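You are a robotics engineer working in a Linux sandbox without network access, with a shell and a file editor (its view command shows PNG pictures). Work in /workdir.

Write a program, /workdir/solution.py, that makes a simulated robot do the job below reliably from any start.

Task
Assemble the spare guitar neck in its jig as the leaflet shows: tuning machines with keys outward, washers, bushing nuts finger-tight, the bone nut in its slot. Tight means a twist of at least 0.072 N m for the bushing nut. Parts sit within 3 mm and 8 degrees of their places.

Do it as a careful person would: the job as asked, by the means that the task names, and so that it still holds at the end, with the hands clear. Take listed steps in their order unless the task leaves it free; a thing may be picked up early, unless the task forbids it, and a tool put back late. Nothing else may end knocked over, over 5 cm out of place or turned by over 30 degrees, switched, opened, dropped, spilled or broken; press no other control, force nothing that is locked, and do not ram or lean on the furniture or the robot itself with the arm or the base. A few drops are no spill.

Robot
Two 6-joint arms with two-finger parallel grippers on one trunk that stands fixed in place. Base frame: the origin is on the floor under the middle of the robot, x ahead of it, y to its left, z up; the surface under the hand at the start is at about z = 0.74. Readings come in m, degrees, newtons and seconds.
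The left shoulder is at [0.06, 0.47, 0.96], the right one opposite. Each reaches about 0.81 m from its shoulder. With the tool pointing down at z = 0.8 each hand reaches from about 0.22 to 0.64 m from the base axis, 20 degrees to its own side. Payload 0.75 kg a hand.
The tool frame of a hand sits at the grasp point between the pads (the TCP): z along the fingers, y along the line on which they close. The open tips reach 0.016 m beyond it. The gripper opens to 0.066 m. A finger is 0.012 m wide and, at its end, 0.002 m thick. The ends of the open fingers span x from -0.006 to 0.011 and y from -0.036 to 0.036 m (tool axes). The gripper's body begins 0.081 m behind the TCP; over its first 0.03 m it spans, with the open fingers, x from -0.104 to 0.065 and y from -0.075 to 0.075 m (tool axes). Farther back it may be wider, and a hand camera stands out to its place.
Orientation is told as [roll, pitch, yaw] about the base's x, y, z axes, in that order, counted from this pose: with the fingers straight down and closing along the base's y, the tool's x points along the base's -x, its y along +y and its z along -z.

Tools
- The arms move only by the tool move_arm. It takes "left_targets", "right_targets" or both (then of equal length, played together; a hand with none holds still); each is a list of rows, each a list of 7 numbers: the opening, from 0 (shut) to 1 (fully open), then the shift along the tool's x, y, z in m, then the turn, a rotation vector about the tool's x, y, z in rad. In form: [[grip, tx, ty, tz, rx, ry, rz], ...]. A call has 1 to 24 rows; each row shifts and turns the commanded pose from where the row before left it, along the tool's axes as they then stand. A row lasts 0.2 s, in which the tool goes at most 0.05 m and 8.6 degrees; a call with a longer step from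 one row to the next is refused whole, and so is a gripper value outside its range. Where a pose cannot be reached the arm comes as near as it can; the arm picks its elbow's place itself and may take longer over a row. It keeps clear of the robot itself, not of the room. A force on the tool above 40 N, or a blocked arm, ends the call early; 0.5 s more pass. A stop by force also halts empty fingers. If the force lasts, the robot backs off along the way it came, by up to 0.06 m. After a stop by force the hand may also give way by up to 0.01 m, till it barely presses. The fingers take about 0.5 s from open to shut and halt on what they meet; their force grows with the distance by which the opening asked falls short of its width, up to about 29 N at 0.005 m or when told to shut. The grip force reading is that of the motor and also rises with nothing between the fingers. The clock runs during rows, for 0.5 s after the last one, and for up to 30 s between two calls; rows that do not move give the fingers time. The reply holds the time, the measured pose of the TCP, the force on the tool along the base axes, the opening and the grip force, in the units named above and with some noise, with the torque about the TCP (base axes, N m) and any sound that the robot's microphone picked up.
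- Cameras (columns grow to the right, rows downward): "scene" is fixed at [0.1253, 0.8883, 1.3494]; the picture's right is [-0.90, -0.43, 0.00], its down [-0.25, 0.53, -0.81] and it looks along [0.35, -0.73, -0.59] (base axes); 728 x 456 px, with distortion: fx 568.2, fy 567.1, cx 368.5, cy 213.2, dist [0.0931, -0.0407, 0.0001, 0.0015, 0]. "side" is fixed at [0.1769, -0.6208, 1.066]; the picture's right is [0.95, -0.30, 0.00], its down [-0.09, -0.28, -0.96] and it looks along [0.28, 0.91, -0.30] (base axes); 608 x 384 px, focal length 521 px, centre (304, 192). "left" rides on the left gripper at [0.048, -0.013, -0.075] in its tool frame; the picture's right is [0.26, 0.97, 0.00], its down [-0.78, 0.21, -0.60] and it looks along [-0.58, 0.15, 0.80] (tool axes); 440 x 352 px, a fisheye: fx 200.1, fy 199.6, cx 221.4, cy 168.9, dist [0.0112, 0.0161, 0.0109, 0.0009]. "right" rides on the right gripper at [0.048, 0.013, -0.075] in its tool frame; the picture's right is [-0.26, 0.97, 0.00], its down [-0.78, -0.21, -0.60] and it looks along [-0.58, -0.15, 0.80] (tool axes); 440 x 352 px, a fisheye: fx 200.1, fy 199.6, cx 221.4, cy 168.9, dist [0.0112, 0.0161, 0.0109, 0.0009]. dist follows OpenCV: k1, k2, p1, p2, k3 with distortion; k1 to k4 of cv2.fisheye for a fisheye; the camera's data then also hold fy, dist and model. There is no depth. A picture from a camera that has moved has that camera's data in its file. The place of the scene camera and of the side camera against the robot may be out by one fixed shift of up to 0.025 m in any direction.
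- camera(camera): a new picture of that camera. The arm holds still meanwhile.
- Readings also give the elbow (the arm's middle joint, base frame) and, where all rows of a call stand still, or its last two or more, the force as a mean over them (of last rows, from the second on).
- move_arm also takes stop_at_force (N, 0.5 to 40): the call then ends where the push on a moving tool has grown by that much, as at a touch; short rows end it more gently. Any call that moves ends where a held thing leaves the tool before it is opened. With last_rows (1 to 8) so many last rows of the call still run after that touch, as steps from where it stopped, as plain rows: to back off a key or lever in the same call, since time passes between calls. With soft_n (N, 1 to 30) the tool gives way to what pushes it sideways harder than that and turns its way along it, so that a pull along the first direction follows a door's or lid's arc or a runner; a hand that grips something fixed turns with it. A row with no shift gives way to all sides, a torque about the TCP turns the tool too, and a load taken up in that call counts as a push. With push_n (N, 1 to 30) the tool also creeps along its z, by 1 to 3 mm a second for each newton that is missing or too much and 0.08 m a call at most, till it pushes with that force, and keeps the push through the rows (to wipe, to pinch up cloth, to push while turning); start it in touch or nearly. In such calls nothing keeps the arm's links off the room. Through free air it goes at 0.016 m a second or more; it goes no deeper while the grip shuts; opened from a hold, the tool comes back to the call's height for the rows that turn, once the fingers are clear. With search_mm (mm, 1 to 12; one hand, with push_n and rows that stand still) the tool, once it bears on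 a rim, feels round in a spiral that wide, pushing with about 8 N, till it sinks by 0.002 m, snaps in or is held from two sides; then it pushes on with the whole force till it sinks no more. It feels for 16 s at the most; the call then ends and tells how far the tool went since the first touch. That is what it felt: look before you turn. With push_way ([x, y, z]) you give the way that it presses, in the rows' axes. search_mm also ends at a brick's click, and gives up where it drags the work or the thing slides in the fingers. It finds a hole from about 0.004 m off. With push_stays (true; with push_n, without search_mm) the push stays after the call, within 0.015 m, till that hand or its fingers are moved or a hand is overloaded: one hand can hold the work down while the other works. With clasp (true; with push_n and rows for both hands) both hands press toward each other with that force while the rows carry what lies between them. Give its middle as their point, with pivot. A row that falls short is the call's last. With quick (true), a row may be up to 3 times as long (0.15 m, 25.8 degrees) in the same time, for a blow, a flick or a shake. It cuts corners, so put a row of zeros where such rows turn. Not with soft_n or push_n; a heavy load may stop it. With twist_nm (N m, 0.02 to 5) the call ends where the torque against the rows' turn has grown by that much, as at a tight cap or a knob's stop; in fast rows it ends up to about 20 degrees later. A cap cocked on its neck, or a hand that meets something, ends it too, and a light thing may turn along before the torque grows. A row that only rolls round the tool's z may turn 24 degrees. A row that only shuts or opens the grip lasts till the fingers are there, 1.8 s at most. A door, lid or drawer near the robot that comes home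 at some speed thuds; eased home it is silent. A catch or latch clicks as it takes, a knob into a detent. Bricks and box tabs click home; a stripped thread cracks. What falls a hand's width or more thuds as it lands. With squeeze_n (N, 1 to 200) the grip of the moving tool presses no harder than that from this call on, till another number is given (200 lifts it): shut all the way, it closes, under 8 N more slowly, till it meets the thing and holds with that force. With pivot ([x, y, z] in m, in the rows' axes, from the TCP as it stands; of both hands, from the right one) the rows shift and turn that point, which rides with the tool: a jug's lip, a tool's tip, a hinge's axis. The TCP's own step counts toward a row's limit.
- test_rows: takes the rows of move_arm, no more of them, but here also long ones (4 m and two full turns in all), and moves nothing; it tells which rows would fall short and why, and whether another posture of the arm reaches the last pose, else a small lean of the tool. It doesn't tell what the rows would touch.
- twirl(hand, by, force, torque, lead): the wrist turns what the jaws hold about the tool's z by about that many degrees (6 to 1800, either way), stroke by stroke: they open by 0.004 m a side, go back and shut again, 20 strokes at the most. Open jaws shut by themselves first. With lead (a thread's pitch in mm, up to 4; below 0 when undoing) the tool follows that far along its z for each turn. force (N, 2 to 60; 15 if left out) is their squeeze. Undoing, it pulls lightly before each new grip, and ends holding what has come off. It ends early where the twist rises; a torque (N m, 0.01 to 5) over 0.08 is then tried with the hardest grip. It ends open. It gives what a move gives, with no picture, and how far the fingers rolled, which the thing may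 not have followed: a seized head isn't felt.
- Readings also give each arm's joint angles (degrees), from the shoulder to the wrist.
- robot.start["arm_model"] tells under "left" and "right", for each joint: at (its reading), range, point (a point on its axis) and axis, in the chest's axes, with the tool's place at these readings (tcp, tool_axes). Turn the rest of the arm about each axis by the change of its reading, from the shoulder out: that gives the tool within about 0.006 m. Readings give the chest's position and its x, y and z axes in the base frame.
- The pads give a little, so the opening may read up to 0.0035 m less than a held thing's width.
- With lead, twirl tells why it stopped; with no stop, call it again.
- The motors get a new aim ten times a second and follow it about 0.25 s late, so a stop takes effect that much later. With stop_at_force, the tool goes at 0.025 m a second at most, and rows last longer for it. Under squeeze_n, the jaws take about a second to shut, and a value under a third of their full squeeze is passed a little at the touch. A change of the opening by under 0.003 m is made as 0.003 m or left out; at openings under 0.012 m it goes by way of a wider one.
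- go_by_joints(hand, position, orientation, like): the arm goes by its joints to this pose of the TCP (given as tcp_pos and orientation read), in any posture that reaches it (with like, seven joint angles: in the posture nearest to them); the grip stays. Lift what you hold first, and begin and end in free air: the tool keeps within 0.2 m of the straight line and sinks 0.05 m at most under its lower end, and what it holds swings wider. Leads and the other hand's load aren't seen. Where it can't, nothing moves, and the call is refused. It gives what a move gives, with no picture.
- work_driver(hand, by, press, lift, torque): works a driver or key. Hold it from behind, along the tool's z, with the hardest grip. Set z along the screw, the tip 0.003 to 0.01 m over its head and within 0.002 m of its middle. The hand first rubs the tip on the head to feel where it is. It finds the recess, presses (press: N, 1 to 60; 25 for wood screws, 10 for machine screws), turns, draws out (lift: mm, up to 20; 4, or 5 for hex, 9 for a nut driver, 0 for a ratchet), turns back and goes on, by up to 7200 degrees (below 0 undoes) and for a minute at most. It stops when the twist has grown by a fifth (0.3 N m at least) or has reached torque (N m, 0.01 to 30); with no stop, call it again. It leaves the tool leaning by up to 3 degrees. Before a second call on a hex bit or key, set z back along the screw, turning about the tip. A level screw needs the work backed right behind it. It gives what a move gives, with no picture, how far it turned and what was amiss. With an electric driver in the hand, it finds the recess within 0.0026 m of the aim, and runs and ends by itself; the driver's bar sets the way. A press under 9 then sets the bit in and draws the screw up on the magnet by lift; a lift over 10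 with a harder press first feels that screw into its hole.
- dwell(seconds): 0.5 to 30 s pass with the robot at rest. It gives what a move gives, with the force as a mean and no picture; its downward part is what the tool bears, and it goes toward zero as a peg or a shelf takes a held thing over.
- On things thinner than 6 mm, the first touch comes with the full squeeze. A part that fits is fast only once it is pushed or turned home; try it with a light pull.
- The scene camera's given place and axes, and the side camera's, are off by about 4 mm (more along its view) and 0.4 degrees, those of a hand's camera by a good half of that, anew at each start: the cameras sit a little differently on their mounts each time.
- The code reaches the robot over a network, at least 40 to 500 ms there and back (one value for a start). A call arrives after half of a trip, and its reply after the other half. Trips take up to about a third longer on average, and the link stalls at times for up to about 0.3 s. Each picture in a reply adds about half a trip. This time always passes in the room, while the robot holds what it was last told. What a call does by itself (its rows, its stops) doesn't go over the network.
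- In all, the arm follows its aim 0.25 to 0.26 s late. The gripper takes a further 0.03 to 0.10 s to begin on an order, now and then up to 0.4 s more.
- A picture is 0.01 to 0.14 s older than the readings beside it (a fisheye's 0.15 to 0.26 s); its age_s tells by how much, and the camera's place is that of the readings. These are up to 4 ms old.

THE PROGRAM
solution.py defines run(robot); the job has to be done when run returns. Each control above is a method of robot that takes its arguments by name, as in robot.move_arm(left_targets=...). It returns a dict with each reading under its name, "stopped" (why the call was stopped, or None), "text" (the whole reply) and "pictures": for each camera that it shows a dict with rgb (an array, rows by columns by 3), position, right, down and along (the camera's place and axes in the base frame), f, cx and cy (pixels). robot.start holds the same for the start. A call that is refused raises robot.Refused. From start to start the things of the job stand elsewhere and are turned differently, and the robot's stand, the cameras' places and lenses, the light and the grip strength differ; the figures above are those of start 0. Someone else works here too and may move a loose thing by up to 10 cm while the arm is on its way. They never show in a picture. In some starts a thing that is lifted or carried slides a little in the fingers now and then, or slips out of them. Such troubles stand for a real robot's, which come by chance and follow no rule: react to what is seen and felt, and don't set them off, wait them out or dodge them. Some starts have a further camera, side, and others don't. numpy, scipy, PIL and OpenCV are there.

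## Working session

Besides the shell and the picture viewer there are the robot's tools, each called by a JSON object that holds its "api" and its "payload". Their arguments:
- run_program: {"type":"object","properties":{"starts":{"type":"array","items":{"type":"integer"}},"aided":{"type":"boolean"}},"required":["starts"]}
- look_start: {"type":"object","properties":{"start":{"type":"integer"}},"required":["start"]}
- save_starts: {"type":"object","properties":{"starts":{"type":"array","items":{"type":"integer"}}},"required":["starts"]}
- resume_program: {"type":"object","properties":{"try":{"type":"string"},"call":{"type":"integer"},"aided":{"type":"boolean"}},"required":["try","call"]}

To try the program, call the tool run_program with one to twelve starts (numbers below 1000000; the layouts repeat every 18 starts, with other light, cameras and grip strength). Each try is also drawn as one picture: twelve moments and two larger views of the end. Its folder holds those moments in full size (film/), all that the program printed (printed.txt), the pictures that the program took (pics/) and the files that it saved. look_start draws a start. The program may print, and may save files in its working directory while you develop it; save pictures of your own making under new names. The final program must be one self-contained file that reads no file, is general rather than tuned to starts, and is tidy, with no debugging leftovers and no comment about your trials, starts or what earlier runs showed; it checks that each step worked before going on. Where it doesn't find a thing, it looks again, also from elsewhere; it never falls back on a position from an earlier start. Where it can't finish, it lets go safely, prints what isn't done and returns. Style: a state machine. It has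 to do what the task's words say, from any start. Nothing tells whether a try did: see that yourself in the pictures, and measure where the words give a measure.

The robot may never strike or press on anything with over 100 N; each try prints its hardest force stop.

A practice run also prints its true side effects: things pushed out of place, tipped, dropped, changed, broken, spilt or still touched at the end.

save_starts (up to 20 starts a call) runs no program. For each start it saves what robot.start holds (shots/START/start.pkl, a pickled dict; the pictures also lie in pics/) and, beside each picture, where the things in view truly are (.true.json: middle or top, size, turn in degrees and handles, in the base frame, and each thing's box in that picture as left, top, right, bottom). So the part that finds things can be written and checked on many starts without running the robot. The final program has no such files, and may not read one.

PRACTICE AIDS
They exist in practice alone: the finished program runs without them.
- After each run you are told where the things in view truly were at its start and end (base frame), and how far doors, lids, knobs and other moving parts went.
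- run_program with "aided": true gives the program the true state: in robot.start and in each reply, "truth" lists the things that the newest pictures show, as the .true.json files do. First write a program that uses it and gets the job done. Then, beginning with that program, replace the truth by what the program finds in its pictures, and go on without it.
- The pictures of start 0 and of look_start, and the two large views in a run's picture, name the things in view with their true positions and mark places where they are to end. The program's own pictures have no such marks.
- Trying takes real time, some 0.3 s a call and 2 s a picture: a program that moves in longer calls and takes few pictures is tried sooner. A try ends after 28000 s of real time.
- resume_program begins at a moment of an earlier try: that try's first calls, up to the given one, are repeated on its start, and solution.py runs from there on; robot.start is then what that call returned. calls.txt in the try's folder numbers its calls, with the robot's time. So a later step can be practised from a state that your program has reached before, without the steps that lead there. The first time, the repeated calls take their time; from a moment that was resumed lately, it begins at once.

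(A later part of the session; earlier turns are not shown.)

```bash
cd /workdir; cat src/g_skills.py src/h_neck.py
```

```text
# ---------------------------------------------------------------- handling parts

def sight(pictures, part, spread):
    """Correct a part's pose from pictures of it; tells whether they show it there."""
    pose, part.score = fit_outline(pictures, part.OUTLINE, part.pose, spread, part.level_axes())
    debug('sight', part.NAME, (step_between(part.pose, pose) * [1, 1, 1, 57, 57, 57]).round(1), round(part.score, 2))
    if part.score > 0.7 * part.SURE:
        part.pose = pose
    return part.score > 0.7 * part.SURE


def inspect(bench, arm, part):
    """Look at a part from close by, as it may have been moved or misjudged. Tells whether it lies about as expected."""
    pictures, expected = [bench.look(arm)], part.pose
    seen = sight(pictures, part, 2 * part.doubt())
    if not seen or isinstance(part, Nut):
        places = table_grid((-6, 6.1, -6, 6.1), 1.0).reshape(-1, 3) + part.centre
        places[:, 2] = surface(places, bench.supports())
        rivals = [rival for rival in recognise(bench, pictures, type(part), places, True) if rival.score > 0.9 * part.SURE]
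        debug('rivals', [(round(100 * rival.score), round(tilt_of(rival.pose))) for rival in rivals])
        best = max(rivals, key=lambda rival: rival.score, default=None)
        if best is not None and best.score > part.score + 0.2:
            part.pose = best.pose
        elif not seen:
            bench.lose(part, True)
            raise Trouble(f'a {part.NAME} is not where it was')
    step = step_between(expected, part.pose)
    return norm(step[:3]) < 4 and np.degrees(norm(step[3:])) < 14


def centred(held):
    """A part's pose in the hand once the pads have drawn it to their middle and squared its faces along y."""
    facing = np.sign(held[1, 1]) * (abs(held[1, 1]) > 0.93)
    return nudge(held, np.r_[0, -held[1, 3], 0, np.cross(facing * held[:3, 1], Y)])


def in_hand(bench, arm):
    """Look how a part lies in the hand, where it may have slid or swivelled between the pads; tells whether it's seen.

    One picture can't tell a slide along the line of sight, so none is sought.
    """
    picture, part, held = bench.look(arm), arm.load, arm.held
    if not arm.holds():
        raise Trouble(f'the fingers have lost a {part.NAME}')
    pinch = carry(held, carry(inverse(held), TIP - 2 * Z) * Z)
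    ray = pinch - bench.calibration.mount(arm.side)[:3, 3]
    axes = inverse(held) @ shift(*pinch) @ turn(Y, np.degrees(np.arctan2(ray[0], ray[2])))
    pose, score = fit_outline([picture], part.OUTLINE, arm.load_pose, (1, 0.15, 0, 0, 0, 0), axes)
    swivelled, its_score = fit_outline([picture], part.OUTLINE, arm.load_pose, (1.5, 0.15, 0, 0, part.SWIVEL, 0), axes, count=800)
    angle = np.degrees(norm(step_between(pose, swivelled)[3:]))
    if angle > 4 and its_score > score + 0.12 + angle / 150:
        pose, score = swivelled, its_score
    debug('in hand', (step_between(np.eye(4), inverse(arm.load_pose) @ pose) * [1, 1, 1, 57, 57, 57]).round(1), round(score * 100), round(its_score * 100))
    if score > 0.2:
        part.pose, arm.held = pose, inverse(arm.pose) @ pose
    return score > 0.2


def check_hand(bench, arm):
    if not in_hand(bench, arm):
        raise Trouble(f'a {arm.load.NAME} does not lie well in the hand')


def pick(bench, arm, part, grasp):
    """Take a part and lift it. Tells whether it did; it doesn't if the part proves to lie otherwise."""
    least, most = part.grip(grasp)
    if not astray(part.pose):
        part.pose = bench.best_turn(arm, part, grasp, part.pose)[1]
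    opening = bench.widest(arm, part, part.pose @ grasp)
    bench.take(arm).travel(shift(z=40) @ part.pose @ grasp, opening)
    if not inspect(bench, arm, part):
        return False
    arm.slide(arm.standoff(part.pose @ grasp))
    if not sight([bench.look(arm)], part, part.doubt()):
        return False
    miss = arm.land(part.pose @ grasp, part.AIM, press=part.PRESS)
    debug('landed', miss)
    if norm(miss[:2]) > 3 or miss[2] > 2.5:
        bench.lose(part, True)
        raise Trouble(f'the fingers do not get down round a {part.NAME}')
    if part.PRESS:
        arm.stay()
    arm.set_opening(0)
    debug('picked', (inverse(arm.pose) @ part.pose)[:3, 3] - inverse(grasp)[:3, 3], arm.opening)
    if not least < arm.opening < most:
        arm.set_opening(opening)
        bench.lose(part, True)
        raise Trouble(f'the fingers have missed a {part.NAME}')
    arm.load, arm.held, arm.width = part, centred(inverse(arm.pose) @ part.pose), arm.opening
    arm.slide(shift(z=15) @ arm.pose)
    in_hand(bench, arm)
    return True


def release(bench, arm):
    """Let go without a jerk and draw the hand up."""
    part, arm.load = arm.load, None
    arm.set_opening(bench.widest(arm, part, arm.pose))
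    arm.slide(shift(z=30) @ arm.pose)


def put_down(bench, arm, pose):
    """Set the part that an arm holds down on the bare table."""
    part = arm.load
    arm.travel(arm.standoff(pose @ inverse(arm.held)))
    planned = pose @ inverse(arm.held)
    in_hand(bench, arm)
    tool = max((pose @ inverse(arm.held), planned), key=arm.reaches)
    lowest = np.r_[carry(tool @ arm.held, part.corners), carry(tool, TIP_CORNERS)][:, 2].min()
    miss = arm.land(shift(z=-lowest) @ tool, 2.0, press=2.0)
    debug('put down', arm.load_pose[:3, 3], round(tilt_of(arm.load_pose)), miss)
    part.pose = part.settled(arm.load_pose)
    release(bench, arm)


def set_aside(bench, arm):
    """Empty a hand after a trouble: put down the part that it holds, or take note that it's gone."""
    part = arm.load
    if part.post is not None:
        return release(bench, arm)
    if not arm.holds():
        part.pose = arm.load_pose
        bench.lose(part)
        return release(bench, arm)
    grasp = inverse(arm.held)
    for lean in sorted(range(-32, 45, 4), key=lambda lean: abs(lean - lean_of(part.settled(arm.load_pose) @ grasp))):
        for pose in bench.resting_poses(arm, part, grasp, lean):
            return put_down(bench, arm, pose)
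    raise Trouble(f'there is no room to put down a {part.NAME}')


def rearrange(bench, part):
    arm, grasp, pose = bench.rearrangement(part)
    debug('fetch', 'aside', part.NAME, part.pose[:3, 3], round(tilt_of(part.pose)), arm.side, round(lean_of(part.pose @ grasp)), pose[:2, 3].round(), round(lean_of(pose @ grasp)))
    if pick(bench, arm, part, grasp):
        put_down(bench, arm, pose)


def fetch(bench, kind, posts, rate):
    """Get a part of this kind into a hand that can take it to one of the posts; returns the arm and the post."""
    for _ in range(10):
        if not bench.loose(kind):
            raise Missing(f'no loose {kind.NAME} is in sight')
        ready = [part for part in bench.loose(kind) if not astray(part.pose)]
        if not ready:
            rearrange(bench, bench.loose(kind)[0])
            continue
        part, post, arm, grasp, stopover = bench.choose(ready, posts, rate)
        debug('fetch', kind.NAME, part.pose[:3, 3], round(tilt_of(part.pose)), post, arm.side, round(lean_of(part.pose @ grasp)), None if stopover is None else stopover[:2, 3].round())
        if pick(bench, arm, part, grasp):
            if stopover is None:
                return arm, post
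            put_down(bench, arm, stopover)
    raise Trouble(f'no {kind.NAME} can be brought to its place')


# ---------------------------------------------------------------- tuning machines

def cornered(arm, seat, tilt, inset, height):
    """A machine tipped onto the corner away from its key and toward the arm, so far in from the pocket's corner."""
    side = np.sign((arm.calibration.shoulder(arm.side) - seat[:3, 3]) @ seat[:3, 1])
    corner = np.array([-9.6, 9.6 * side, 0])
    return (seat @ shift(*corner) @ shift(inset, -side * inset, height) @ turn(Y, -tilt) @ turn(X, -side * tilt)
            @ shift(*-corner))


def seat_machine(bench, arm, seat):
    """Dip one corner into the pocket, slide it against both walls and stand the machine up there."""
    def tool(*stage):
        return cornered(arm, seat, *stage) @ inverse(arm.held)

    arm.travel(shift(z=16) @ seat @ inverse(arm.held))
    for _ in range(4):
        check_hand(bench, arm)
        arm.approach(tool(7, 2.5, 0))
        arm.glide(tool(7, 2.5, 0), free=False)
        arm.work([tool(7, -3.5, -1), tool(4, -3.5, -2), tool(0, -3.5, -5), tool(0, 0, -6)], pace=3)
        off = inverse(seat) @ arm.load_pose
        debug('seat', off[:3, 3], round(tilt_of(off), 1), round(heading(off), 1))
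        if norm(off[:2, 3]) < 1.6 and off[2, 3] < 1.5:
            arm.stay()
            arm.load.pose = seat
            return release(bench, arm)
        arm.work([shift(z=8) @ arm.pose])
        arm.slide(shift(z=16) @ seat @ inverse(arm.held))
    raise Trouble('a tuning machine does not go into its pocket')


def check_machine(bench, pictures, machine, post):
    """Look whether a machine stands flat in its pocket; if not, it counts as loose again."""
    machine.pose, machine.post, machine.done = pocket_pose(post), None, False
    if not sight(pictures, machine, (0.8, 0.8, 0.8, 3, 3, 2)):
        bench.lose(machine)
        raise Trouble('a tuning machine is not in its pocket')
    off = inverse(pocket_pose(post)) @ machine.pose
    debug('machine', post, off[:3, 3], round(tilt_of(off), 1), round(heading(off), 1))
    if norm(carry(off, (0, 0, 35))[:2]) > 3.2:
        raise Trouble('a tuning machine stands askew in its pocket')
    machine.pose, machine.post, machine.done = pocket_pose(post), post, True


def fit_machine(bench, post):
    seat, model = pocket_pose(post), Machine(np.eye(4))
    arm, _ = fetch(bench, Machine, [post],
                   lambda _, arm, grasp: bench.merit(arm, model, grasp, [seat, cornered(arm, seat, 7, 2.5, 2)]))
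    machine = arm.load
    seat_machine(bench, arm, seat)
    check_machine(bench, [bench.look(arm)], machine, post)


def check_machines(bench):
    pictures = look_over(bench, [np.array([x, y, 20.0]) for x in (-25, 25) for y in (-25, 25)], distance=170)
    for machine in bench.known(Machine):
        check_machine(bench, pictures, machine, machine.post)


# ---------------------------------------------------------------- the neck

NECK_MASS, NECK_BALANCE, HEEL = 0.45, 262.0, np.array([0.0, 535.0, 0.0])
COLLAR_HEIGHT, CARRYING_HEIGHT = 4.2, 73.0


def sight_neck(bench, spread):
    """Correct the neck's pose from the left hand's picture and the right one's from two sides.

    If the neck is in the left hand, that also tells how it lies there.
    """
    arm, neck = bench.left, bench.neck
    if arm.load is neck and not arm.holds():
        raise Trouble('the fingers have lost the neck')
    expected = arm.load_pose if arm.load is neck else neck.pose
    sides = [bench.right.gazing(np.array([5.0, 5.0, 50.0]), 195, yaw, 42) for yaw in (0, 75)]
    for widening in (1, 3):
        neck.pose = expected
        bench.calibration.loosen(neck, widening * np.array(spread))
        fits = [bench.look(arm).fits.get(neck, (0, 1))]
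        for pose in sorted(sides, key=lambda pose: norm(pose[:3, 3] - bench.right.pose[:3, 3])):
            if norm(pose[:3, 3] - bench.right.pose[:3, 3]) > 10:
                bench.right.travel(pose, FULL_OPENING)
            fits.append(bench.look(bench.right).fits.get(neck, (0, 1)))
        debug('neck', step_between(NECK_SEATED, neck.pose)[:3], np.degrees(step_between(NECK_SEATED, neck.pose)[3:]), np.ravel(fits))
        if sum(fitting > max(15, 0.4 * due) for fitting, due in fits) > 1:
            arm.held = inverse(arm.pose) @ neck.pose
            return
    neck.pose = expected
    if arm.load is not neck:
        bench.located.remove(neck)
    raise Trouble('the neck is not where it should be')


def neck_heights(neck):
    """How far the last pair of holes and the heel lie above their places."""
    return carry(neck.pose, [(0, 40, 0), HEEL])[:, 2] - NECK_SEATED[2, 3]


def on_posts(neck):
    return norm(neck.pose[:2, 3]) < 4 and abs(heading(neck.pose)) < 2 and neck_heights(neck)[0] < 18


def resting_pose(bench):
    return shift(z=REST_TOP) @ bench.rest.pose


def grasp_neck(bench):
    """Take the neck where it balances, with the right hand's camera over the pockets."""
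    arm, neck = bench.left, bench.neck
    for spare, lean in itertools.product((6, 3, 0), range(12, 43, 2)):
        grasp = grip_at((0, NECK_BALANCE, 1 + tip_rise(lean)), -90, lean)
        if all(arm.reaches(shift(spare, -spare) @ pose @ grasp) for pose in (neck.pose, NECK_SEATED, resting_pose(bench))):
            break
    else:
        raise Trouble('the neck is out of reach')
    bench.take(arm).travel(shift(z=45) @ neck.pose @ grasp, FULL_OPENING)
    sight_neck(bench, (3, 3, 1, 0.3, 0.3, 0.5))
    arm.land(neck.pose @ grasp, 1.5)
    arm.set_opening(0)
    if not 38 < arm.opening < 50:
        raise Trouble('the fingers have missed the neck')
    arm.load, arm.held, arm.width = neck, inverse(arm.pose) @ neck.pose, arm.opening
    arm.bear(NECK_MASS)


def move_neck(bench, pose, pace, spread):
    bench.left.slide(pose @ inverse(bench.left.held), pace=pace)
    sight_neck(bench, spread)


def neck_aim(height, pitch):
    return shift(z=height) @ NECK_SEATED @ turn(X, pitch)


def thread_neck(bench):
    """Bring the neck over the jig and lower it, headstock first, till the posts stand through their holes."""
    neck, start = bench.neck, bench.neck.pose
    for pose in (shift(z=12) @ start, shift(z=CARRYING_HEIGHT - start[2, 3]) @ start):
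        move_neck(bench, pose, 12, (2, 2, 2, 1.5, 1.5, 0.5))
    for attempt in range(8):
        move_neck(bench, neck_aim(44, 1.5), 12, (2, 2, 2, 1.5, 1.5, 0.5))
        move_neck(bench, neck_aim(36, 1.5), 4, (1, 1, 1, 0.3, 0.3, 0.3))
        if norm(neck.pose[:2, 3]) < 1.6 + 0.1 * attempt:
            move_neck(bench, neck_aim(20, 1.5), 4, (1, 1, 3, 0.6, 0.3, 0.3))
            if neck_heights(neck)[0] < 28:
                move_neck(bench, neck_aim(9, 1.5), 4, (1, 1, 3, 0.6, 0.3, 0.3))
                if on_posts(neck):
                    return
    raise Trouble('the headstock does not go over the posts')


def jiggle(arm, goal, beat):
    """Go to a pose while the first and the last joint, which leave the height alone, sweep the headstock about."""
    first, last = arm.aimed, arm.calibration.joints(arm.side, goal)
    steps = np.arange(1, 24)
    path = first + (last - first) * np.minimum(steps / 12, 1)[:, None]
    path[:-1, 0] += np.radians(0.16) * np.sin(2 * np.pi * (steps[:-1] + beat) / 17)
    path[:-1, 5] += np.radians(0.46) * np.sin(2 * np.pi * (steps[:-1] + beat) / 6)
    arm.follow(list(path), free=False)


def seat_neck(bench):
    """With the heel in the air and the headstock resting lightly, work the holes over the machines' collars."""
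    arm, neck = bench.left, bench.neck
    for attempt in range(5):
        nose = neck.pose[2, 3] - NECK_SEATED[2, 3] - 6
        jiggle(arm, neck_aim(nose, np.degrees((7 - nose) / NECK_BALANCE)) @ inverse(arm.held), 23 * attempt)
        sight_neck(bench, (1, 1, 3, 1, 0.3, 0.3))
        if neck_heights(neck)[0] < COLLAR_HEIGHT - 1.5:
            return


def lay_neck(bench):
    """Let go of the neck: in the jig if the posts stand through it, else back on its rest."""
    arm, neck = bench.left, bench.neck
    if not arm.holds():
        bench.located.remove(neck)
    elif on_posts(neck):
        arm.work([neck_aim(-2, 0.7) @ inverse(arm.held), neck_aim(-3, 0.2) @ inverse(arm.held)], pace=2)
    else:
        for pose in (arm.load_pose, resting_pose(bench)):
            arm.slide(shift(z=max(CARRYING_HEIGHT + 4 - pose[2, 3], 0)) @ pose @ inverse(arm.held), pace=12)
        arm.work([shift(z=-3) @ resting_pose(bench) @ inverse(arm.held)], pace=4)
    neck.pose, arm.load = arm.load_pose, None
    arm.bear(0.0)
    arm.work([arm.pose])
    arm.set_opening(FULL_OPENING)
    arm.slide(shift(z=45) @ arm.pose)


def fit_neck(bench):
    """Seat the neck on the machines. One that lies neither there nor on its rest is only put back on the rest."""
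    neck = bench.neck
    rests = norm(step_between(neck.pose, resting_pose(bench)) * [1, 1, 1, 300, 100, 300]) < 20
    if rests:
        check_machines(bench)
    grasp_neck(bench)
    if rests:
        thread_neck(bench)
    if on_posts(neck):
        seat_neck(bench)
    lay_neck(bench)
    sight_neck(bench, (1, 1, 3, 0.6, 0.5, 0.3))
    look_over(bench, [np.array([x, y, 40.0]) for x, y in ((20, 400), (-60, 450), (30, 530), (-50, 130))], distance=170)
    debug('neck heights', neck_heights(neck))
    if not on_posts(neck) or neck_heights(neck).max() > 2.2:
        raise Trouble('the neck is not down in the jig')
    bench.neck_seated = True
```

```bash
cd /workdir; cat src/i_fasten.py src/j_bone.py src/k_survey.py
```

```text
# ---------------------------------------------------------------- washers and bushing nuts

POST_HEIGHT = 17.5
THREAD_START, NUT_HOME = -0.8, Washer.THICKNESS - Nut.STEM
FIRST_RESISTANCE = 0.09
AIMS = [(-0.6, 0), (-0.6, 0), (-1.4, 0), (-0.6, 1), (-0.6, -1), (0.3, 0), (-1.8, 1), (-1.8, -1), (0.6, 1.2), (0.6, -1.2),
        (-2.8, 0), (1.6, 0), (-0.6, 2), (-0.6, -2)]
STROKE = np.linspace(30, -30, 9)


def leans_at_post(bench, arm, post):
    """The least and the most that a tool can lean while it puts something on a post."""
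    leans = [lean for lean in range(0, 46, 2) if all(
        arm.reaches(bench.on_headstock(post, height, arm.bearing(post)) @ shift(6) @ corner_grip(0, 1, lean))
        for height in (0, POST_HEIGHT + 18))]
    return (min(leans), max(leans)) if leans else (180, 180)


def post_rating(bench, posts, most_tilt):
    """Rates a grasp of a ring by how far the ring would have to tilt, and the tool to lean, at a post."""
    leans = {(arm, post): leans_at_post(bench, arm, post) for arm in bench.arms for post in posts}

    def rate(post, arm, grasp):
        lean = np.clip(lean_of(grasp), *leans[arm, post])
        return 6 - 6 * ((lean - lean_of(grasp)) / most_tilt) ** 2 - lean / 20

    return rate


def over_post(bench, arm, post):
    """Bring a held ring down till a post's top stands in it, aiming round about if it lands on that top."""
    top = bench.on_headstock(post, POST_HEIGHT, arm.bearing(post))
    least, most = leans_at_post(bench, arm, post)

    def tool(x, y, z):
        lean = np.clip(lean_of(inverse(arm.held)), least - 2 * isinstance(arm.load, Nut), most + 4)
        return top @ shift(x, y, z) @ pointing(0, lean) @ shift(*-arm.held[:3, 3])

    arm.travel(arm.standoff(tool(0, 0, -6), point=arm.held[:3, 3]))
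    for x, y in AIMS:
        check_hand(bench, arm)
        entered = tool(x, y, -6)
        if arm.stretch(entered) > LONGEST_REACH + 4:
            break
        arm.approach(entered, arm.held[:3, 3])
        hover = inverse(top) @ arm.load_pose
        arm.glide(entered, free=False)
        debug('over', (x, y), hover[:3, 3], (inverse(top) @ arm.load_pose)[:3, 3])
        if (inverse(top) @ arm.load_pose)[2, 3] < -3.5:
            return
        arm.glide(arm.standoff(entered, point=arm.held[:3, 3]))
    raise Trouble(f'a {arm.load.NAME} does not go over its post')


def check_washer(bench, pictures, washer, post):
    """Look whether a washer lies round its post."""
    washer.pose = bench.on_headstock(post)
    if sight(pictures, washer, (1, 1, 0.5, 0, 0, 0)) and norm((washer.pose - bench.on_headstock(post))[:3, 3]) < 3:
        washer.post, washer.done = post, True
    return washer.done


def fit_washer(bench, posts):
    """Put a washer on one of the posts."""
    arm, post = fetch(bench, Washer, posts, post_rating(bench, posts, 32))
    washer = arm.load
    over_post(bench, arm, post)
    lowest = np.r_[carry(arm.load_pose, washer.corners), carry(arm.pose, TIP_CORNERS)][:, 2].min()
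    arm.sink(shift(*bench.on_headstock(post)[:3, 3] - [*arm.load_pose[:2, 3], lowest]) @ arm.pose)
    release(bench, arm)
    if not (check_washer(bench, [bench.look(arm)], washer, post)
            or check_washer(bench, look_over(bench, [bench.on_headstock(post)[:3, 3]], distance=150), washer, post)):
        bench.lose(washer)
        raise Trouble('a washer has missed its post')


def start_nut(bench, posts):
    """Set a nut on one of the posts and start its thread."""
    arm, post = fetch(bench, Nut, posts, post_rating(bench, posts, 1))
    over_post(bench, arm, post)
    foot = upright(*arm.load_pose[:2, 3], bench.on_headstock(post)[2, 3], heading(arm.load_pose))
    nut = arm.load
    nut.pose, nut.post = bench.on_headstock(post, THREAD_START, heading(foot)), post

    def tool(height, yaw=0.0):
        return foot @ upright(0, 0, height, yaw) @ inverse(arm.held)

    arm.sink(tool(-3))
    debug('sunk', (inverse(foot) @ arm.load_pose)[:3, 3])
    swing = [yaw for yaw in STROKE if arm.reaches(shift(z=3) @ tool(0, yaw))]
    for attempt in range(4):
        arm.work([tool(-5 - 2 * attempt, yaw) for yaw in [yaw for yaw in swing[::-1] if yaw > 0 or attempt] + swing[1:]], pace=40)
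        debug('swing', len(swing), round((inverse(foot) @ arm.load_pose)[2, 3], 1))
        if (inverse(foot) @ arm.load_pose)[2, 3] < THREAD_START + 1.2:
            break
    arm.stay()
    nut.pose = bench.on_headstock(post, THREAD_START, heading(arm.load_pose))
    release(bench, arm)


def nut_height(bench, arm, nut):
    """Look how far above the headstock the end of a nut's stem stands."""
    post = nut.post
    expected = bench.on_headstock(post, (THREAD_START + NUT_HOME) / 2, heading(nut.pose))
    nut.pose, score = fit_outline([bench.look(arm)], Nut.ON_POST, expected, (0.3, 0.3, 2, 0, 0, 20))
    height = (inverse(bench.on_headstock(post)) @ nut.pose)[2, 3]
    debug('height', height, round(wrap(heading(nut.pose) - heading(arm.pose), 60)), round(100 * score))
    return height


def twist_nut(arm, poses, flats, stepwise):
    """Grip a nut and turn it along the poses, stepwise once it resists.

    Returns the poses passed and whether the nut has forced the shut fingers apart. That takes their whole strength,
    about 0.1 N m, and so tells that it is tight.
    """
    done = 0
    if stepwise:
        arm.set_opening(0)
    else:
        try:
            arm.work(poses[1:], 0, pace=40, lead=1, twist_nm=FIRST_RESISTANCE)
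            return poses, False
        except Stopped:
            done = np.argmin([abs(wrap(heading(arm.pose) - heading(pose))) for pose in poses])
    while done + 1 < len(poses):
        done += 1
        arm.work([poses[done]], pace=40)
        if flats + 0.4 < arm.opening < flats + 2:
            return poses[:done + 1], True
    return poses, False


def tighten_nut(bench, nut):
    """Run a nut down by sixths of a turn, with the leaning hand swinging about its axis, till it is tight."""
    def stroke(arm, lean):
        return [bench.on_headstock(nut.post, Washer.THICKNESS + 1.2, arm.bearing(nut.post) + yaw) @ corner_grip(0, 1.2, lean)
                for yaw in STROKE]

    leans = {arm: arm.least_lean(lambda lean: [shift(z=14) @ pose for pose in stroke(arm, lean)]) for arm in bench.arms}
    arm = min(bench.arms, key=leans.get)
    poses = stroke(arm, leans[arm])
    bench.take(arm).travel(arm.standoff(shift(z=1.5) @ poses[0]), nut.OPENING + 4)
    heights = [nut_height(bench, arm, nut)]
    debug('tighten', nut.post, arm.side, leans[arm])
    arm.land(shift(z=1.5) @ poses[0], 2.0)
    bias, widths, forced = np.zeros(3), [nut.WIDTH], 0
    for count in range(1, 73):
        passed, tight = twist_nut(arm, [shift(*-bias) @ pose for pose in poses], np.median(widths),
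                                  forced or heights[-1] < NUT_HOME + 0.3 and count > 34)
        forced = forced + 1 if tight else 0
        widths.append(arm.opening)
        arm.work(passed[::-1], nut.OPENING, pace=40, lead=1)
        miss = carry(arm.pose, TIP) - carry(poses[0], TIP)
        bias = np.clip(bias + 0.4 * miss, -3, 3)
        debug('stroke', count, widths[-1], len(passed), forced, miss)
        if count % 6 == 0 or forced == 2:
            arm.anchor(arm.command)
            heights.append(nut_height(bench, arm, nut))
            if forced == 2 or len(heights) > 3 and heights[-1] > max(heights[-4] - 0.7, NUT_HOME + 2):
                break
    arm.slide(shift(z=30) @ arm.pose)
    if forced < 2 or heights[-1] > NUT_HOME + 2:
        raise Trouble('a bushing nut does not run down its thread')
    nut.done = True


# ---------------------------------------------------------------- the bone nut

LIP = LIP_TOP - SLOT_FLOOR


def slot_pose(bench):
    return bench.neck.pose @ shift(0, np.mean(SLOT), SLOT_FLOOR)


def seat_bone(bench, arm):
    """Set the bone nut on the slot's lip, slide it against the fretboard's end and work it down there."""
    def tool(x, y, z, yaw=0.0):
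        return slot_pose(bench) @ upright(x, y, z, yaw) @ inverse(arm.held)

    def offset():
        return (inverse(slot_pose(bench)) @ arm.load_pose)[:3, 3]

    back = -3.5
    arm.travel(arm.standoff(tool(0, back, LIP)))
    for attempt in range(5):
        check_hand(bench, arm)
        arm.land(tool(0, back, LIP), 1.0, press=1.5)
        debug('bone landed', offset())
        if offset()[2] > LIP + 1.4:
            back -= 1.2
        else:
            arm.work([tool(0, 4 + attempt, LIP - 2)], pace=1.5)
            debug('bone pushed', offset())
            arm.work([tool(0, 3, -3, yaw * (1 + attempt / 2)) for yaw in (0, 1.2, -1.2, 0.8, -0.8, 0)] + [tool(0, 0, -5)], pace=3)
            debug('bone down', offset())
            if offset()[2] < LIP - 1.5 and abs(offset()[1]) < 3.2:
                break
        arm.slide(arm.standoff(tool(0, back, LIP)))
    else:
        raise Trouble('the bone nut does not go into its slot')
    aim = np.array([0.0, offset()[1], -3.0])
    for _ in range(6):
        if abs(offset()[0]) < 0.6:
            break
        aim[0] -= np.clip(offset()[0], -1.5, 1.5)
        arm.work([tool(*aim)], pace=1.0)
        debug('bone centred', offset())
    arm.stay()
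    arm.load.pose = slot_pose(bench) @ shift(offset()[0])
    release(bench, arm)


def fit_bone(bench):
    model = Bone(np.eye(4))
    arm, _ = fetch(bench, Bone, [None], lambda _, arm, grasp: bench.merit(
        arm, model, grasp, [slot_pose(bench) @ shift(0, y, z) for y, z in ((-5, LIP), (5, 0))]))
    bone = arm.load
    seat_bone(bench, arm)
    pictures = [bench.look(arm)] + look_over(bench, [slot_pose(bench)[:3, 3]], 50, 130)
    if not sight(pictures, bone, (1, 1, 1, 3, 1, 1)):
        bench.lose(bone)
        raise Trouble('the bone nut has missed its slot')
    off = inverse(slot_pose(bench)) @ bone.pose
    debug('bone', off[:3, 3], tilt_of(off), heading(off))
    if norm(off[:3, 3]) > 2.2 or tilt_of(off) > 7:
        raise Trouble('the bone nut is not down in its slot')
    bone.done = True


# ---------------------------------------------------------------- getting to know the bench

TABLE = (-400, 400, -400, 800)
ALL_ROUND = np.arange(-180, 180, 4)


def lattice(xs, ys):
    """Points on the table in rows that go back and forth."""
    return [np.array([x, y, 0.0]) for index, y in enumerate(ys) for x in xs[::1 if index % 2 else -1]]


def locate_jig(bench):
    """Make the jig, as the fixed camera sees it, the origin of the world. The hands draw back if they hide it."""
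    for arm in bench.arms:
        arm.anchor(arm.command)
    bench.take(None)
    for _ in range(3):
        picture = Picture(bench.robot.camera(camera='scene')['pictures']['scene'])
        picture.pose = bench.calibration.base @ picture.pose
        score, pose = search_body([picture], bench.jig, 0.0, (100, 900, -500, 700), ALL_ROUND)
        debug('jig', round(100 * score), pose[:2, 3], heading(pose))
        if score > 0.25:
            bench.located.append(bench.jig)
            return bench.calibration.set_origin(pose)
    raise Trouble('the jig is not in sight')


def orient(bench, arm):
    """Find the jig's plate in an arm's camera, and so where that arm stands; then look at it from other sides."""
    calibration, points = bench.calibration, np.array([(x, y, 15.0) for x in (-40, 40) for y in (-60, 150)])
    before = copy.deepcopy((calibration.errors, calibration.covariance))
    for distance, yaw in ((270, 0), (320, arm.bearing((0, 0))), (230, -arm.bearing((0, 0)) / 3)):
        calibration.errors, calibration.covariance = copy.deepcopy(before)
        if bench.take(arm).watch((-10, 20, 0), distance, yaw, 20.0):
            narrow = arm.picture()
            arm.set_opening(FULL_OPENING)
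            picture = arm.picture()
            score, pose = search_body([picture], bench.jig, 0.0, (-200, 200, -250, 750), np.arange(-12, 13, 4))
            calibration.absorb_points(picture, points, picture.project(carry(pose, points)), 4.0)
            fitting, due = calibration.absorb_edges(picture, [bench.jig]).get(bench.jig, (0, 1))
            debug('orient', arm.side, round(100 * score), pose[:2, 3], heading(pose), fitting, due)
            if fitting > max(40, 0.55 * due):
                break
    else:
        raise Trouble(f'the {arm.side} hand does not find the jig')
    pictures = [narrow, picture]
    for yaw in (1, 1.9):
        if arm.watch((-20, -10 * SIDES[arm.side], 0), 190, yaw * arm.bearing((0, 0))):
            pictures.append(bench.look(arm))
    if not calibration.absorb_fingers(arm.side, pictures):
        raise Trouble(f'the {arm.side} camera does not show its fingers')
    bench.oriented.append(arm)
    debug('fingers', calibration.errors[arm.side][18:21])


def look_over(bench, points, yaw=0.0, distance=200.0):
    """Pictures of these points, each from the arm that is nearer."""
    pictures = []
    for arm in sorted(bench.arms, key=lambda arm: norm(arm.pose[:2, 3])):
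        for point in points:
            if bench.nearer_arm(point) is arm and arm.vantage(point, distance, yaw) is not None:
                bench.take(arm).watch(point, distance, yaw)
                pictures.append(bench.look(arm))
    return pictures


def locate_body(bench, pictures, body, levels, yaws, spread):
    """Find a body that lies at one of these levels."""
    score, pose = max((search_body(pictures, body, level, TABLE, yaws, bench.located * (len(levels) == 1))
                       for level in levels), key=lambda entry: entry[0])
    debug('body', round(100 * score), pose[:3, 3], heading(pose))
    if score < 0.45:
        raise Trouble(f'the {"neck" if body is bench.neck else "parts board"} is not in sight')
    body.pose = pose
    bench.calibration.loosen(body, spread)
    bench.located.append(body)


def locate_bodies(bench, pictures):
    """Find the neck, at first on its rest, and the parts board; they then sharpen the pictures' poses."""
    flat = (4, 4, 0.01, 0.01, 0.01, 0.7)
    if bench.neck not in bench.located and bench.rest in bench.located:
        locate_body(bench, pictures, bench.neck, range(0, 61, 15), ALL_ROUND, (4, 4, 8, 2, 4, 1))
    if bench.neck not in bench.located:
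        locate_body(bench, pictures, bench.neck, [REST_TOP], ALL_ROUND, flat)
    if bench.board not in bench.located:
        locate_body(bench, pictures, bench.board, [0.0], ALL_ROUND / 2, flat)
    for picture in pictures:
        if bench.rest not in bench.located:
            bench.rest.pose = shift(z=-REST_TOP) @ bench.neck.pose
        bench.calibration.absorb_edges(picture, bench.bodies)
    bench.located = list(bench.bodies)
    debug('bodies', bench.neck.pose[:3, 3], heading(bench.neck.pose), bench.board.pose[:3, 3], heading(bench.board.pose))


def locate_table(bench, pictures):
    """Outline the part of the table that the pictures show."""
    grid = table_grid(TABLE, 2.0)
    pale = cv2.morphologyEx(np.uint8(likeness_map(pictures, grid, 'table') > 0.85), cv2.MORPH_OPEN, np.ones((9, 9)))
    if pale.sum() < 5000:
        raise Trouble('the table is not in sight')
    bench.table = Prism(cv2.convexHull(grid[pale > 0][:, :2].astype(np.float32))[:, 0], -1, 0)
    debug('table', bench.table.outline.min(0), bench.table.outline.max(0))


def survey(bench, count):
    """Look over the whole table, each time from other places, for whatever is not yet located."""
    swerve = np.array([np.sin(2.4 * count), np.sin(1.7 * count), 0])
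    points = [point + (25, 55, 0) * swerve for point in lattice((-160, -55, 55), range(-200, 561, 126))]
    pictures = look_over(bench, points, 35 * swerve[0])
    if bench.table is None:
        locate_table(bench, pictures)
    if len(bench.located) < len(bench.bodies):
        locate_bodies(bench, pictures)
    find_parts(bench, pictures, count > 0)


def search_near(bench, part):
    """Look for a lost part where it was last, then round about."""
    centre, pictures = part.centre * [1, 1, 0], []
    for radius, count in ((25, 2), (95, 6)):
        if bench.missing(type(part)) > 0:
            before = len(bench.known(type(part)))
            pictures += look_over(bench, centre + np.c_[circle(radius, count), np.zeros(count)])
            find_parts(bench, pictures, True, 2)
            if len(bench.known(type(part))) > before:
                break
```

```bash
cd /workdir; cat src/l_finder.py src/m_job.py; cat exp/hooks.py exp/notight.py
```

```text
# ---------------------------------------------------------------- finding the small parts

WORK_AREA = (-300, 170, -270, 660)


def views_of(bench, pictures, point, count=3):
    """The pictures that show a place best, with nothing in the way."""
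    around = point + np.c_[circle(7, 4), np.zeros(4)]
    views = []
    for picture in pictures:
        quality, rays = picture.view_of(around).min(), around - picture.eye
        if quality > 0.02 and (trace(bench.located, picture.eye, rays / norm(rays)[:, None])[2] > norm(rays) - 6).all():
            views.append((quality, picture))
    views.sort(key=lambda view: -view[0])
    return [picture for quality, picture in views[:count] if quality > 0.15 * views[0][0]]


def cluttered_tiles(bench, pictures, area):
    """Groups of places at which the pictures agree that something small lies on the table or on the kit."""
    grid = table_grid(area, 1.5)
    grid[..., 2] = surface(grid, bench.supports())
    sums, weights = 0.0, 1e-6
    for picture in pictures:
        weight = cv2.erode(picture.view_of(grid + 8 * Z), np.ones((7, 7)))
        clutter = cv2.remap(picture.clutter(), picture.project(grid + 8 * Z).astype(np.float32), None, cv2.INTER_LINEAR)
        sums, weights = sums + weight * np.log(clutter + 0.01), weights + weight
    cluttered = (weights > 0.03) & (np.exp(sums / weights) > 0.037) & (grid[..., 2] < 50)
    cluttered[cluttered] = bench.inside_table(grid[cluttered]) > 3
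    for row, column in itertools.product(*(range(0, size, 10) for size in cluttered.shape)):
        tile = np.s_[row:row + 10, column:column + 10]
        if cluttered[tile].sum() > 5:
            yield grid[tile][cluttered[tile]]


def shaded_right(views, part):
    swatch = part.swatch()
    shades = np.concatenate([view.balance(view.read(view.project(swatch)))[view.shows(view.project(swatch))]
                             for view in views if len(swatch)] + [np.zeros((0, 3))])
    return len(shades) == 0 or part.SHADES[0] < (shades - COLOURS['table']).mean() < part.SHADES[1]


def recognise(bench, views, kind, places, fallen):
    """For each posture of a kind, the part that suits the views best at or near one of these places."""
    places = places[np.argsort(norm(places - places.mean(0)))]
    on_board = bool(surface(places[0], [bench.board]))
    for posture, yaws in kind.POSTURES + kind.ON_BOARD * on_board + kind.FALLEN * fallen:
        best = (-1.0, None)
        for yaw in yaws:
            poses = np.tile(turn(Z, yaw) @ posture, (len(places), 1, 1))
            poses[:, :3, 3] += places
            scores = outline_scores(views[:2] if len(yaws) > 20 else views, kind.OUTLINE, poses)
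            best = max(best, (scores.max(), poses[scores.argmax()]), key=lambda entry: entry[0])
        if best[0] > 0.55 * kind.SURE:
            part = kind(best[1])
            spread = (0.8, 0.8, 0, 0, 0, (len(yaws) > 1) * yaws.step / 2)
            part.pose, part.score = fit_outline(views, kind.OUTLINE, part.pose, spread, part.level_axes(), 5, 60)
            if shaded_right(views, part):
                yield part


def is_new(bench, part):
    """Whether a part has its place to itself."""
    return (all(norm(other.centre[:2] - part.centre[:2]) > 8 for other in bench.parts)
            and clearance(carry(part.pose, part.OUTLINE.points), 0, bench.parts + bench.bodies) > -0.8)


def find_parts(bench, pictures, fallen, credit=np.inf):
    """Add the missing parts that the pictures show to the bench; the large ones first, then the plainest."""
    kinds, found = [kind for kind in KINDS if bench.missing(kind)], []
    for places in cluttered_tiles(bench, pictures, WORK_AREA):
        views = views_of(bench, pictures, places.mean(0) + 8 * Z)
        if views:
            found += [part for kind in kinds for part in recognise(bench, views, kind, places, fallen)]
    for part in sorted(found, key=lambda part: (not isinstance(part, Machine), 0.3 * bench.mistrust(part) - part.score)):
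        if part.score > part.SURE and bench.missing(type(part)) and bench.mistrust(part) < credit and is_new(bench, part):
            bench.parts.append(part)
            debug('found', part.NAME, part.pose[:3, 3], round(tilt_of(part.pose)), round(100 * part.score))


# ---------------------------------------------------------------- the state machine

class Job:
    """The leaflet's steps as states. Each does one piece of work, checks it and returns the state that follows.

    A trouble leads through recover and search back to the first state; the states whose work stands pass on at once.
    """

    PATIENCE = 10

    def __init__(self, robot):
        self.bench, self.state = Bench(robot), self.orient
        self.surveys, self.troubles, self.fewest_left = 0, 0, np.inf

    def run(self):
        while self.state is not None:
            try:
                self.state = self.state()
            except (Trouble, self.bench.robot.Refused) as trouble:
                self.state = self.react(trouble)
            if len(self.left_to_do()) < self.fewest_left:
                self.troubles, self.fewest_left = 0, len(self.left_to_do())
            self.bench.whim = min(self.troubles, 4) / 10
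            milestone(self)
        for item in self.left_to_do():
            print('Not done:', item)

    def react(self, trouble):
        print(f'{self.state.__name__}: {trouble}')
        debug('TROUBLE', self.state.__name__, repr(trouble))
        self.troubles += 1
        if self.troubles > self.PATIENCE:
            return self.finish if self.troubles < self.PATIENCE + 4 else None
        return self.survey if isinstance(trouble, Missing) else self.recover

    def left_to_do(self):
        bench = self.bench

        def each(kind, words):
            return [f'a {kind.NAME} {words}'] * (kind.COUNT - sum(part.done for part in bench.known(kind)))

        return (each(Machine, 'is not in its pocket') + ['the neck is not in the jig'] * (not bench.neck_seated)
                + each(Washer, 'is not on its post') + each(Nut, 'is not tight') + each(Bone, 'is not in its slot'))

    def orient(self):
        bench = self.bench
        if bench.jig not in bench.located:
            locate_jig(bench)
        for arm in bench.arms[::-1]:
            if arm not in bench.oriented:
                orient(bench, arm)
        return self.machines if len(bench.located) == len(bench.bodies) else self.survey

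    def survey(self):
        self.surveys += 1
        survey(self.bench, self.surveys - 1)
        return self.machines

    def machines(self):
        bench = self.bench
        part = None if bench.neck_seated else bench.hemmed_in()
        if part is not None:
            rearrange(bench, part)
        elif bench.open_posts(Machine):
            fit_machine(bench, bench.open_posts(Machine)[0])
        else:
            return self.neck
        return self.machines

    def neck(self):
        if not self.bench.neck_seated:
            fit_neck(self.bench)
        return self.washers

    def washers(self):
        posts = self.bench.open_posts(Washer)
        if not posts:
            return self.nuts
        fit_washer(self.bench, posts)
        return self.washers

    def nuts(self):
        started = [nut for nut in self.bench.known(Nut) if nut.post is not None and not nut.done]
        if started:
            tighten_nut(self.bench, started[0])
        elif self.bench.open_posts(Nut):
            start_nut(self.bench, self.bench.open_posts(Nut))
        else:
            return self.bone
        return self.nuts

    def bone(self):
        if self.left_to_do():
            fit_bone(self.bench)
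        return self.finish

    def recover(self):
        free_hands(self.bench)
        return self.search

    def search(self):
        while self.bench.lost:
            search_near(self.bench, self.bench.lost.pop())
        return self.orient

    def finish(self):
        free_hands(self.bench)
        self.bench.take(None)
        return None


def free_hands(bench):
    """Let go of whatever the hands hold, without dropping it, and draw them up."""
    for arm in bench.arms:
        arm.send(arm.still(2))
        if arm.load is bench.neck:
            lay_neck(bench)
        elif arm.load is not None:
            set_aside(bench, arm)
        elif arm.aloft(arm.pose)[2, 3] > arm.pose[2, 3] + 1:
            arm.stay()
            arm.set_opening(max(arm.grip * FULL_OPENING, min(arm.opening + 10, FULL_OPENING) * (arm.grip == 0)))
            arm.slide(arm.aloft(arm.pose))


def run(robot):
    Job(robot).run()
# ---- development hooks (not part of the final program)
import pickle, traceback
LOG=[]; TAG=['']
np.set_printoptions(precision=2,suppress=True,linewidth=200)
def _slim(r): return {k:v for k,v in r.items() if k not in('text','pictures','arm_model')}
class Spy:
    def __init__(s,robot): s._r=robot; s.start=robot.start; s.Refused=robot.Refused; s.n=0; s.upto=0; s.origin=None; s.clock=0; s.truth=robot.start.get('truth'); LOG.append(dict(kind='start',reply={k:v for k,v in robot.start.items() if k not in('text','pictures')}))
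    def __getattr__(s,name):
        f=getattr(s._r,name)
        def call(**kw):
            if s.n<s.upto:
                e=s.old[s.n+1]; assert e['kind']==name,(s.n,name,e['kind']); r=dict(e['reply'],text=e.get('text') or '')
                if name=='camera': r['pictures']={kw['camera']:dict(e['data'],rgb=cv2.imread(e['file'])[...,::-1])}
            else: r=f(**kw)
            s.n+=1; s.clock=r.get('clock',s.clock); s.truth=r.get('truth') or s.truth
            e=dict(kind=name,n=s.n,args=kw,reply=_slim(r),tag=TAG[0],clock=s.clock)
            if name=='camera' and s.n<=s.upto: e['file']=s.old[s.n]['file']
            if name=='camera': e['data']={k:v for k,v in r['pictures'][kw['camera']].items() if k!='rgb'}
            elif r.get('stopped') or set(kw)&{'push_n','search_mm','twist_nm'} or name not in('move_arm','go_by_joints') or 'sound' in r.get('text',''): e['text']=r.get('text')
            LOG.append(e); return r
        return call
_pic=Arm.picture
def _picture(self):
    p=_pic(self); LOG[-1].update(side=self.side,joints=self.joints,opening=self.opening,pose=p.pose); p.entry=LOG[-1]; return p
Arm.picture=_picture
_absorb=Calibration.absorb_edges
def _absorb2(self,p,bodies):
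    r=_absorb(self,p,bodies); p.entry.update(pose=p.pose,tool=self.tool(p.side,p.joints)); return r
Calibration.absorb_edges=_absorb2
_send=Arm.send
def _send2(self,rows,**kw):
    try: _send(self,rows,**kw)
    finally: LOG[-1].update(side=self.side,command=self.command,joints=self.joints,ways=self.ways.copy(),pose=self.pose)
Arm.send=_send2
_anchor=Arm.anchor
def _anchor2(self,c):
    _anchor(self,c); LOG[-1].update(side=self.side,command=self.command,joints=self.joints,ways=self.ways.copy(),pose=self.pose)
Arm.anchor=_anchor2
def save_log(): pickle.dump(LOG,open('log.pkl','wb'))
def note(**kw): LOG.append(dict(kind='note',tag=TAG[0],**kw))
_real_run=globals().get('run')
def run(robot):
    try: (globals().get('experiment') or _real_run)(Spy(robot))
    except BaseException as e: print('CRASH',repr(e),[(f.name,f.lineno) for f in traceback.extract_tb(e.__traceback__)])
    finally: save_log()

import sys as _sys, types as _types, io as _io
def _register():
    m=_types.ModuleType('sol'); m.__dict__.update(globals()); _sys.modules['sol']=m
    for v in list(globals().values()):
        if isinstance(v,type) and v.__module__ in(__name__,'builtins') and v.__name__ in globals() and v not in(int,float,str):
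            try: v.__module__='sol'
            except TypeError: pass
def checkpoint(robot,state,name=''):
    _register()
    class P(pickle.Pickler):
        def persistent_id(s,o): return 'robot' if o is robot else None
    with open('state_%d.pkl'%robot.n,'wb') as f: P(f).dump((state,robot.n,robot.origin))
    print('== checkpoint',name,'call',robot.n,'t=%.0f'%robot.clock)
def restore(robot,path):
    _register()
    class U(pickle.Unpickler):
        def persistent_load(s,p): return robot
    state,robot.n,robot.origin=U(open(path,'rb')).load(); return state
def true_things(robot,name):
    if robot.origin is None:
        t=[t for t in robot.start['truth'] if t['name']=='guitar neck'][0]
        robot.origin=np.round((np.array(t['centre'])*1000-[633,215,0])/50)*50+[517.1,-25.25,0]; robot.origin[2]=740
    return [dict(t,pose=upright(*(np.array(t['centre'])*1000-robot.origin),t['yaw'])) for t in robot.truth if t['name']==name]
def debug(*a):
    t=' '.join(str(np.round(x,1) if isinstance(x,(np.ndarray,float)) and a[0]!='sight' else x) for x in a)
    n=next((e['n'] for e in LOG[::-1] if 'n' in e),0)
    with open('debug.txt','a') as f: f.write('%d %s\n'%(n,t))

_last=[None]
def milestone(job):
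    robot=job.bench.robot; key=(len(job.left_to_do()),job.state and job.state.__name__,job.troubles)
    TAG[0]=str(key[1])
    if key!=_last[0] and job.state and robot.n!=getattr(job,'_n',None):
        job._n=robot.n; _register()
        class P(pickle.Pickler):
            def persistent_id(s,o): return 'robot' if o is robot else None
        with open('state_%d.pkl'%robot.n,'wb') as f: P(f).dump((job,robot.n,robot.origin))
        save_log(); debug('== state',key,'t=%.0f'%robot.clock)
    _last[0]=key
    if STOP and STOP(job): job.state=None
STOP=None
def replay(robot,run,upto):
    """The job of a run at its last saved state before a call; the calls up to that one are answered from the log."""
    import glob
    d='/workdir/runs/'+run; log=pickle.load(open(d+'/log.pkl','rb'))
    fs=sorted((f for f in glob.glob(d+'/pics/*.png') if not f.split('/')[-1].startswith('000')),key=lambda f:int(f.split('/')[-1].split('_')[0]))
    for e,f in zip([e for e in log if e['kind']=='camera' and 'file' not in e],fs): e['file']=f
    robot.old={e['n']:e for e in log if 'n' in e}; robot.upto=upto
    n=max(k for k in (int(f.split('_')[-1][:-4]) for f in glob.glob(d+'/state_*.pkl')) if k<=upto)
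    return restore(robot,d+'/state_%d.pkl'%n)
def ticket():
    import os
    k=0
    while True:
        try: os.mkdir('/workdir/tmp/tickets/%d'%k); return k
        except FileExistsError: k+=1
class Done(BaseException): pass
def tighten_nut(bench, nut): nut.done=True
Job.PATIENCE=4
```

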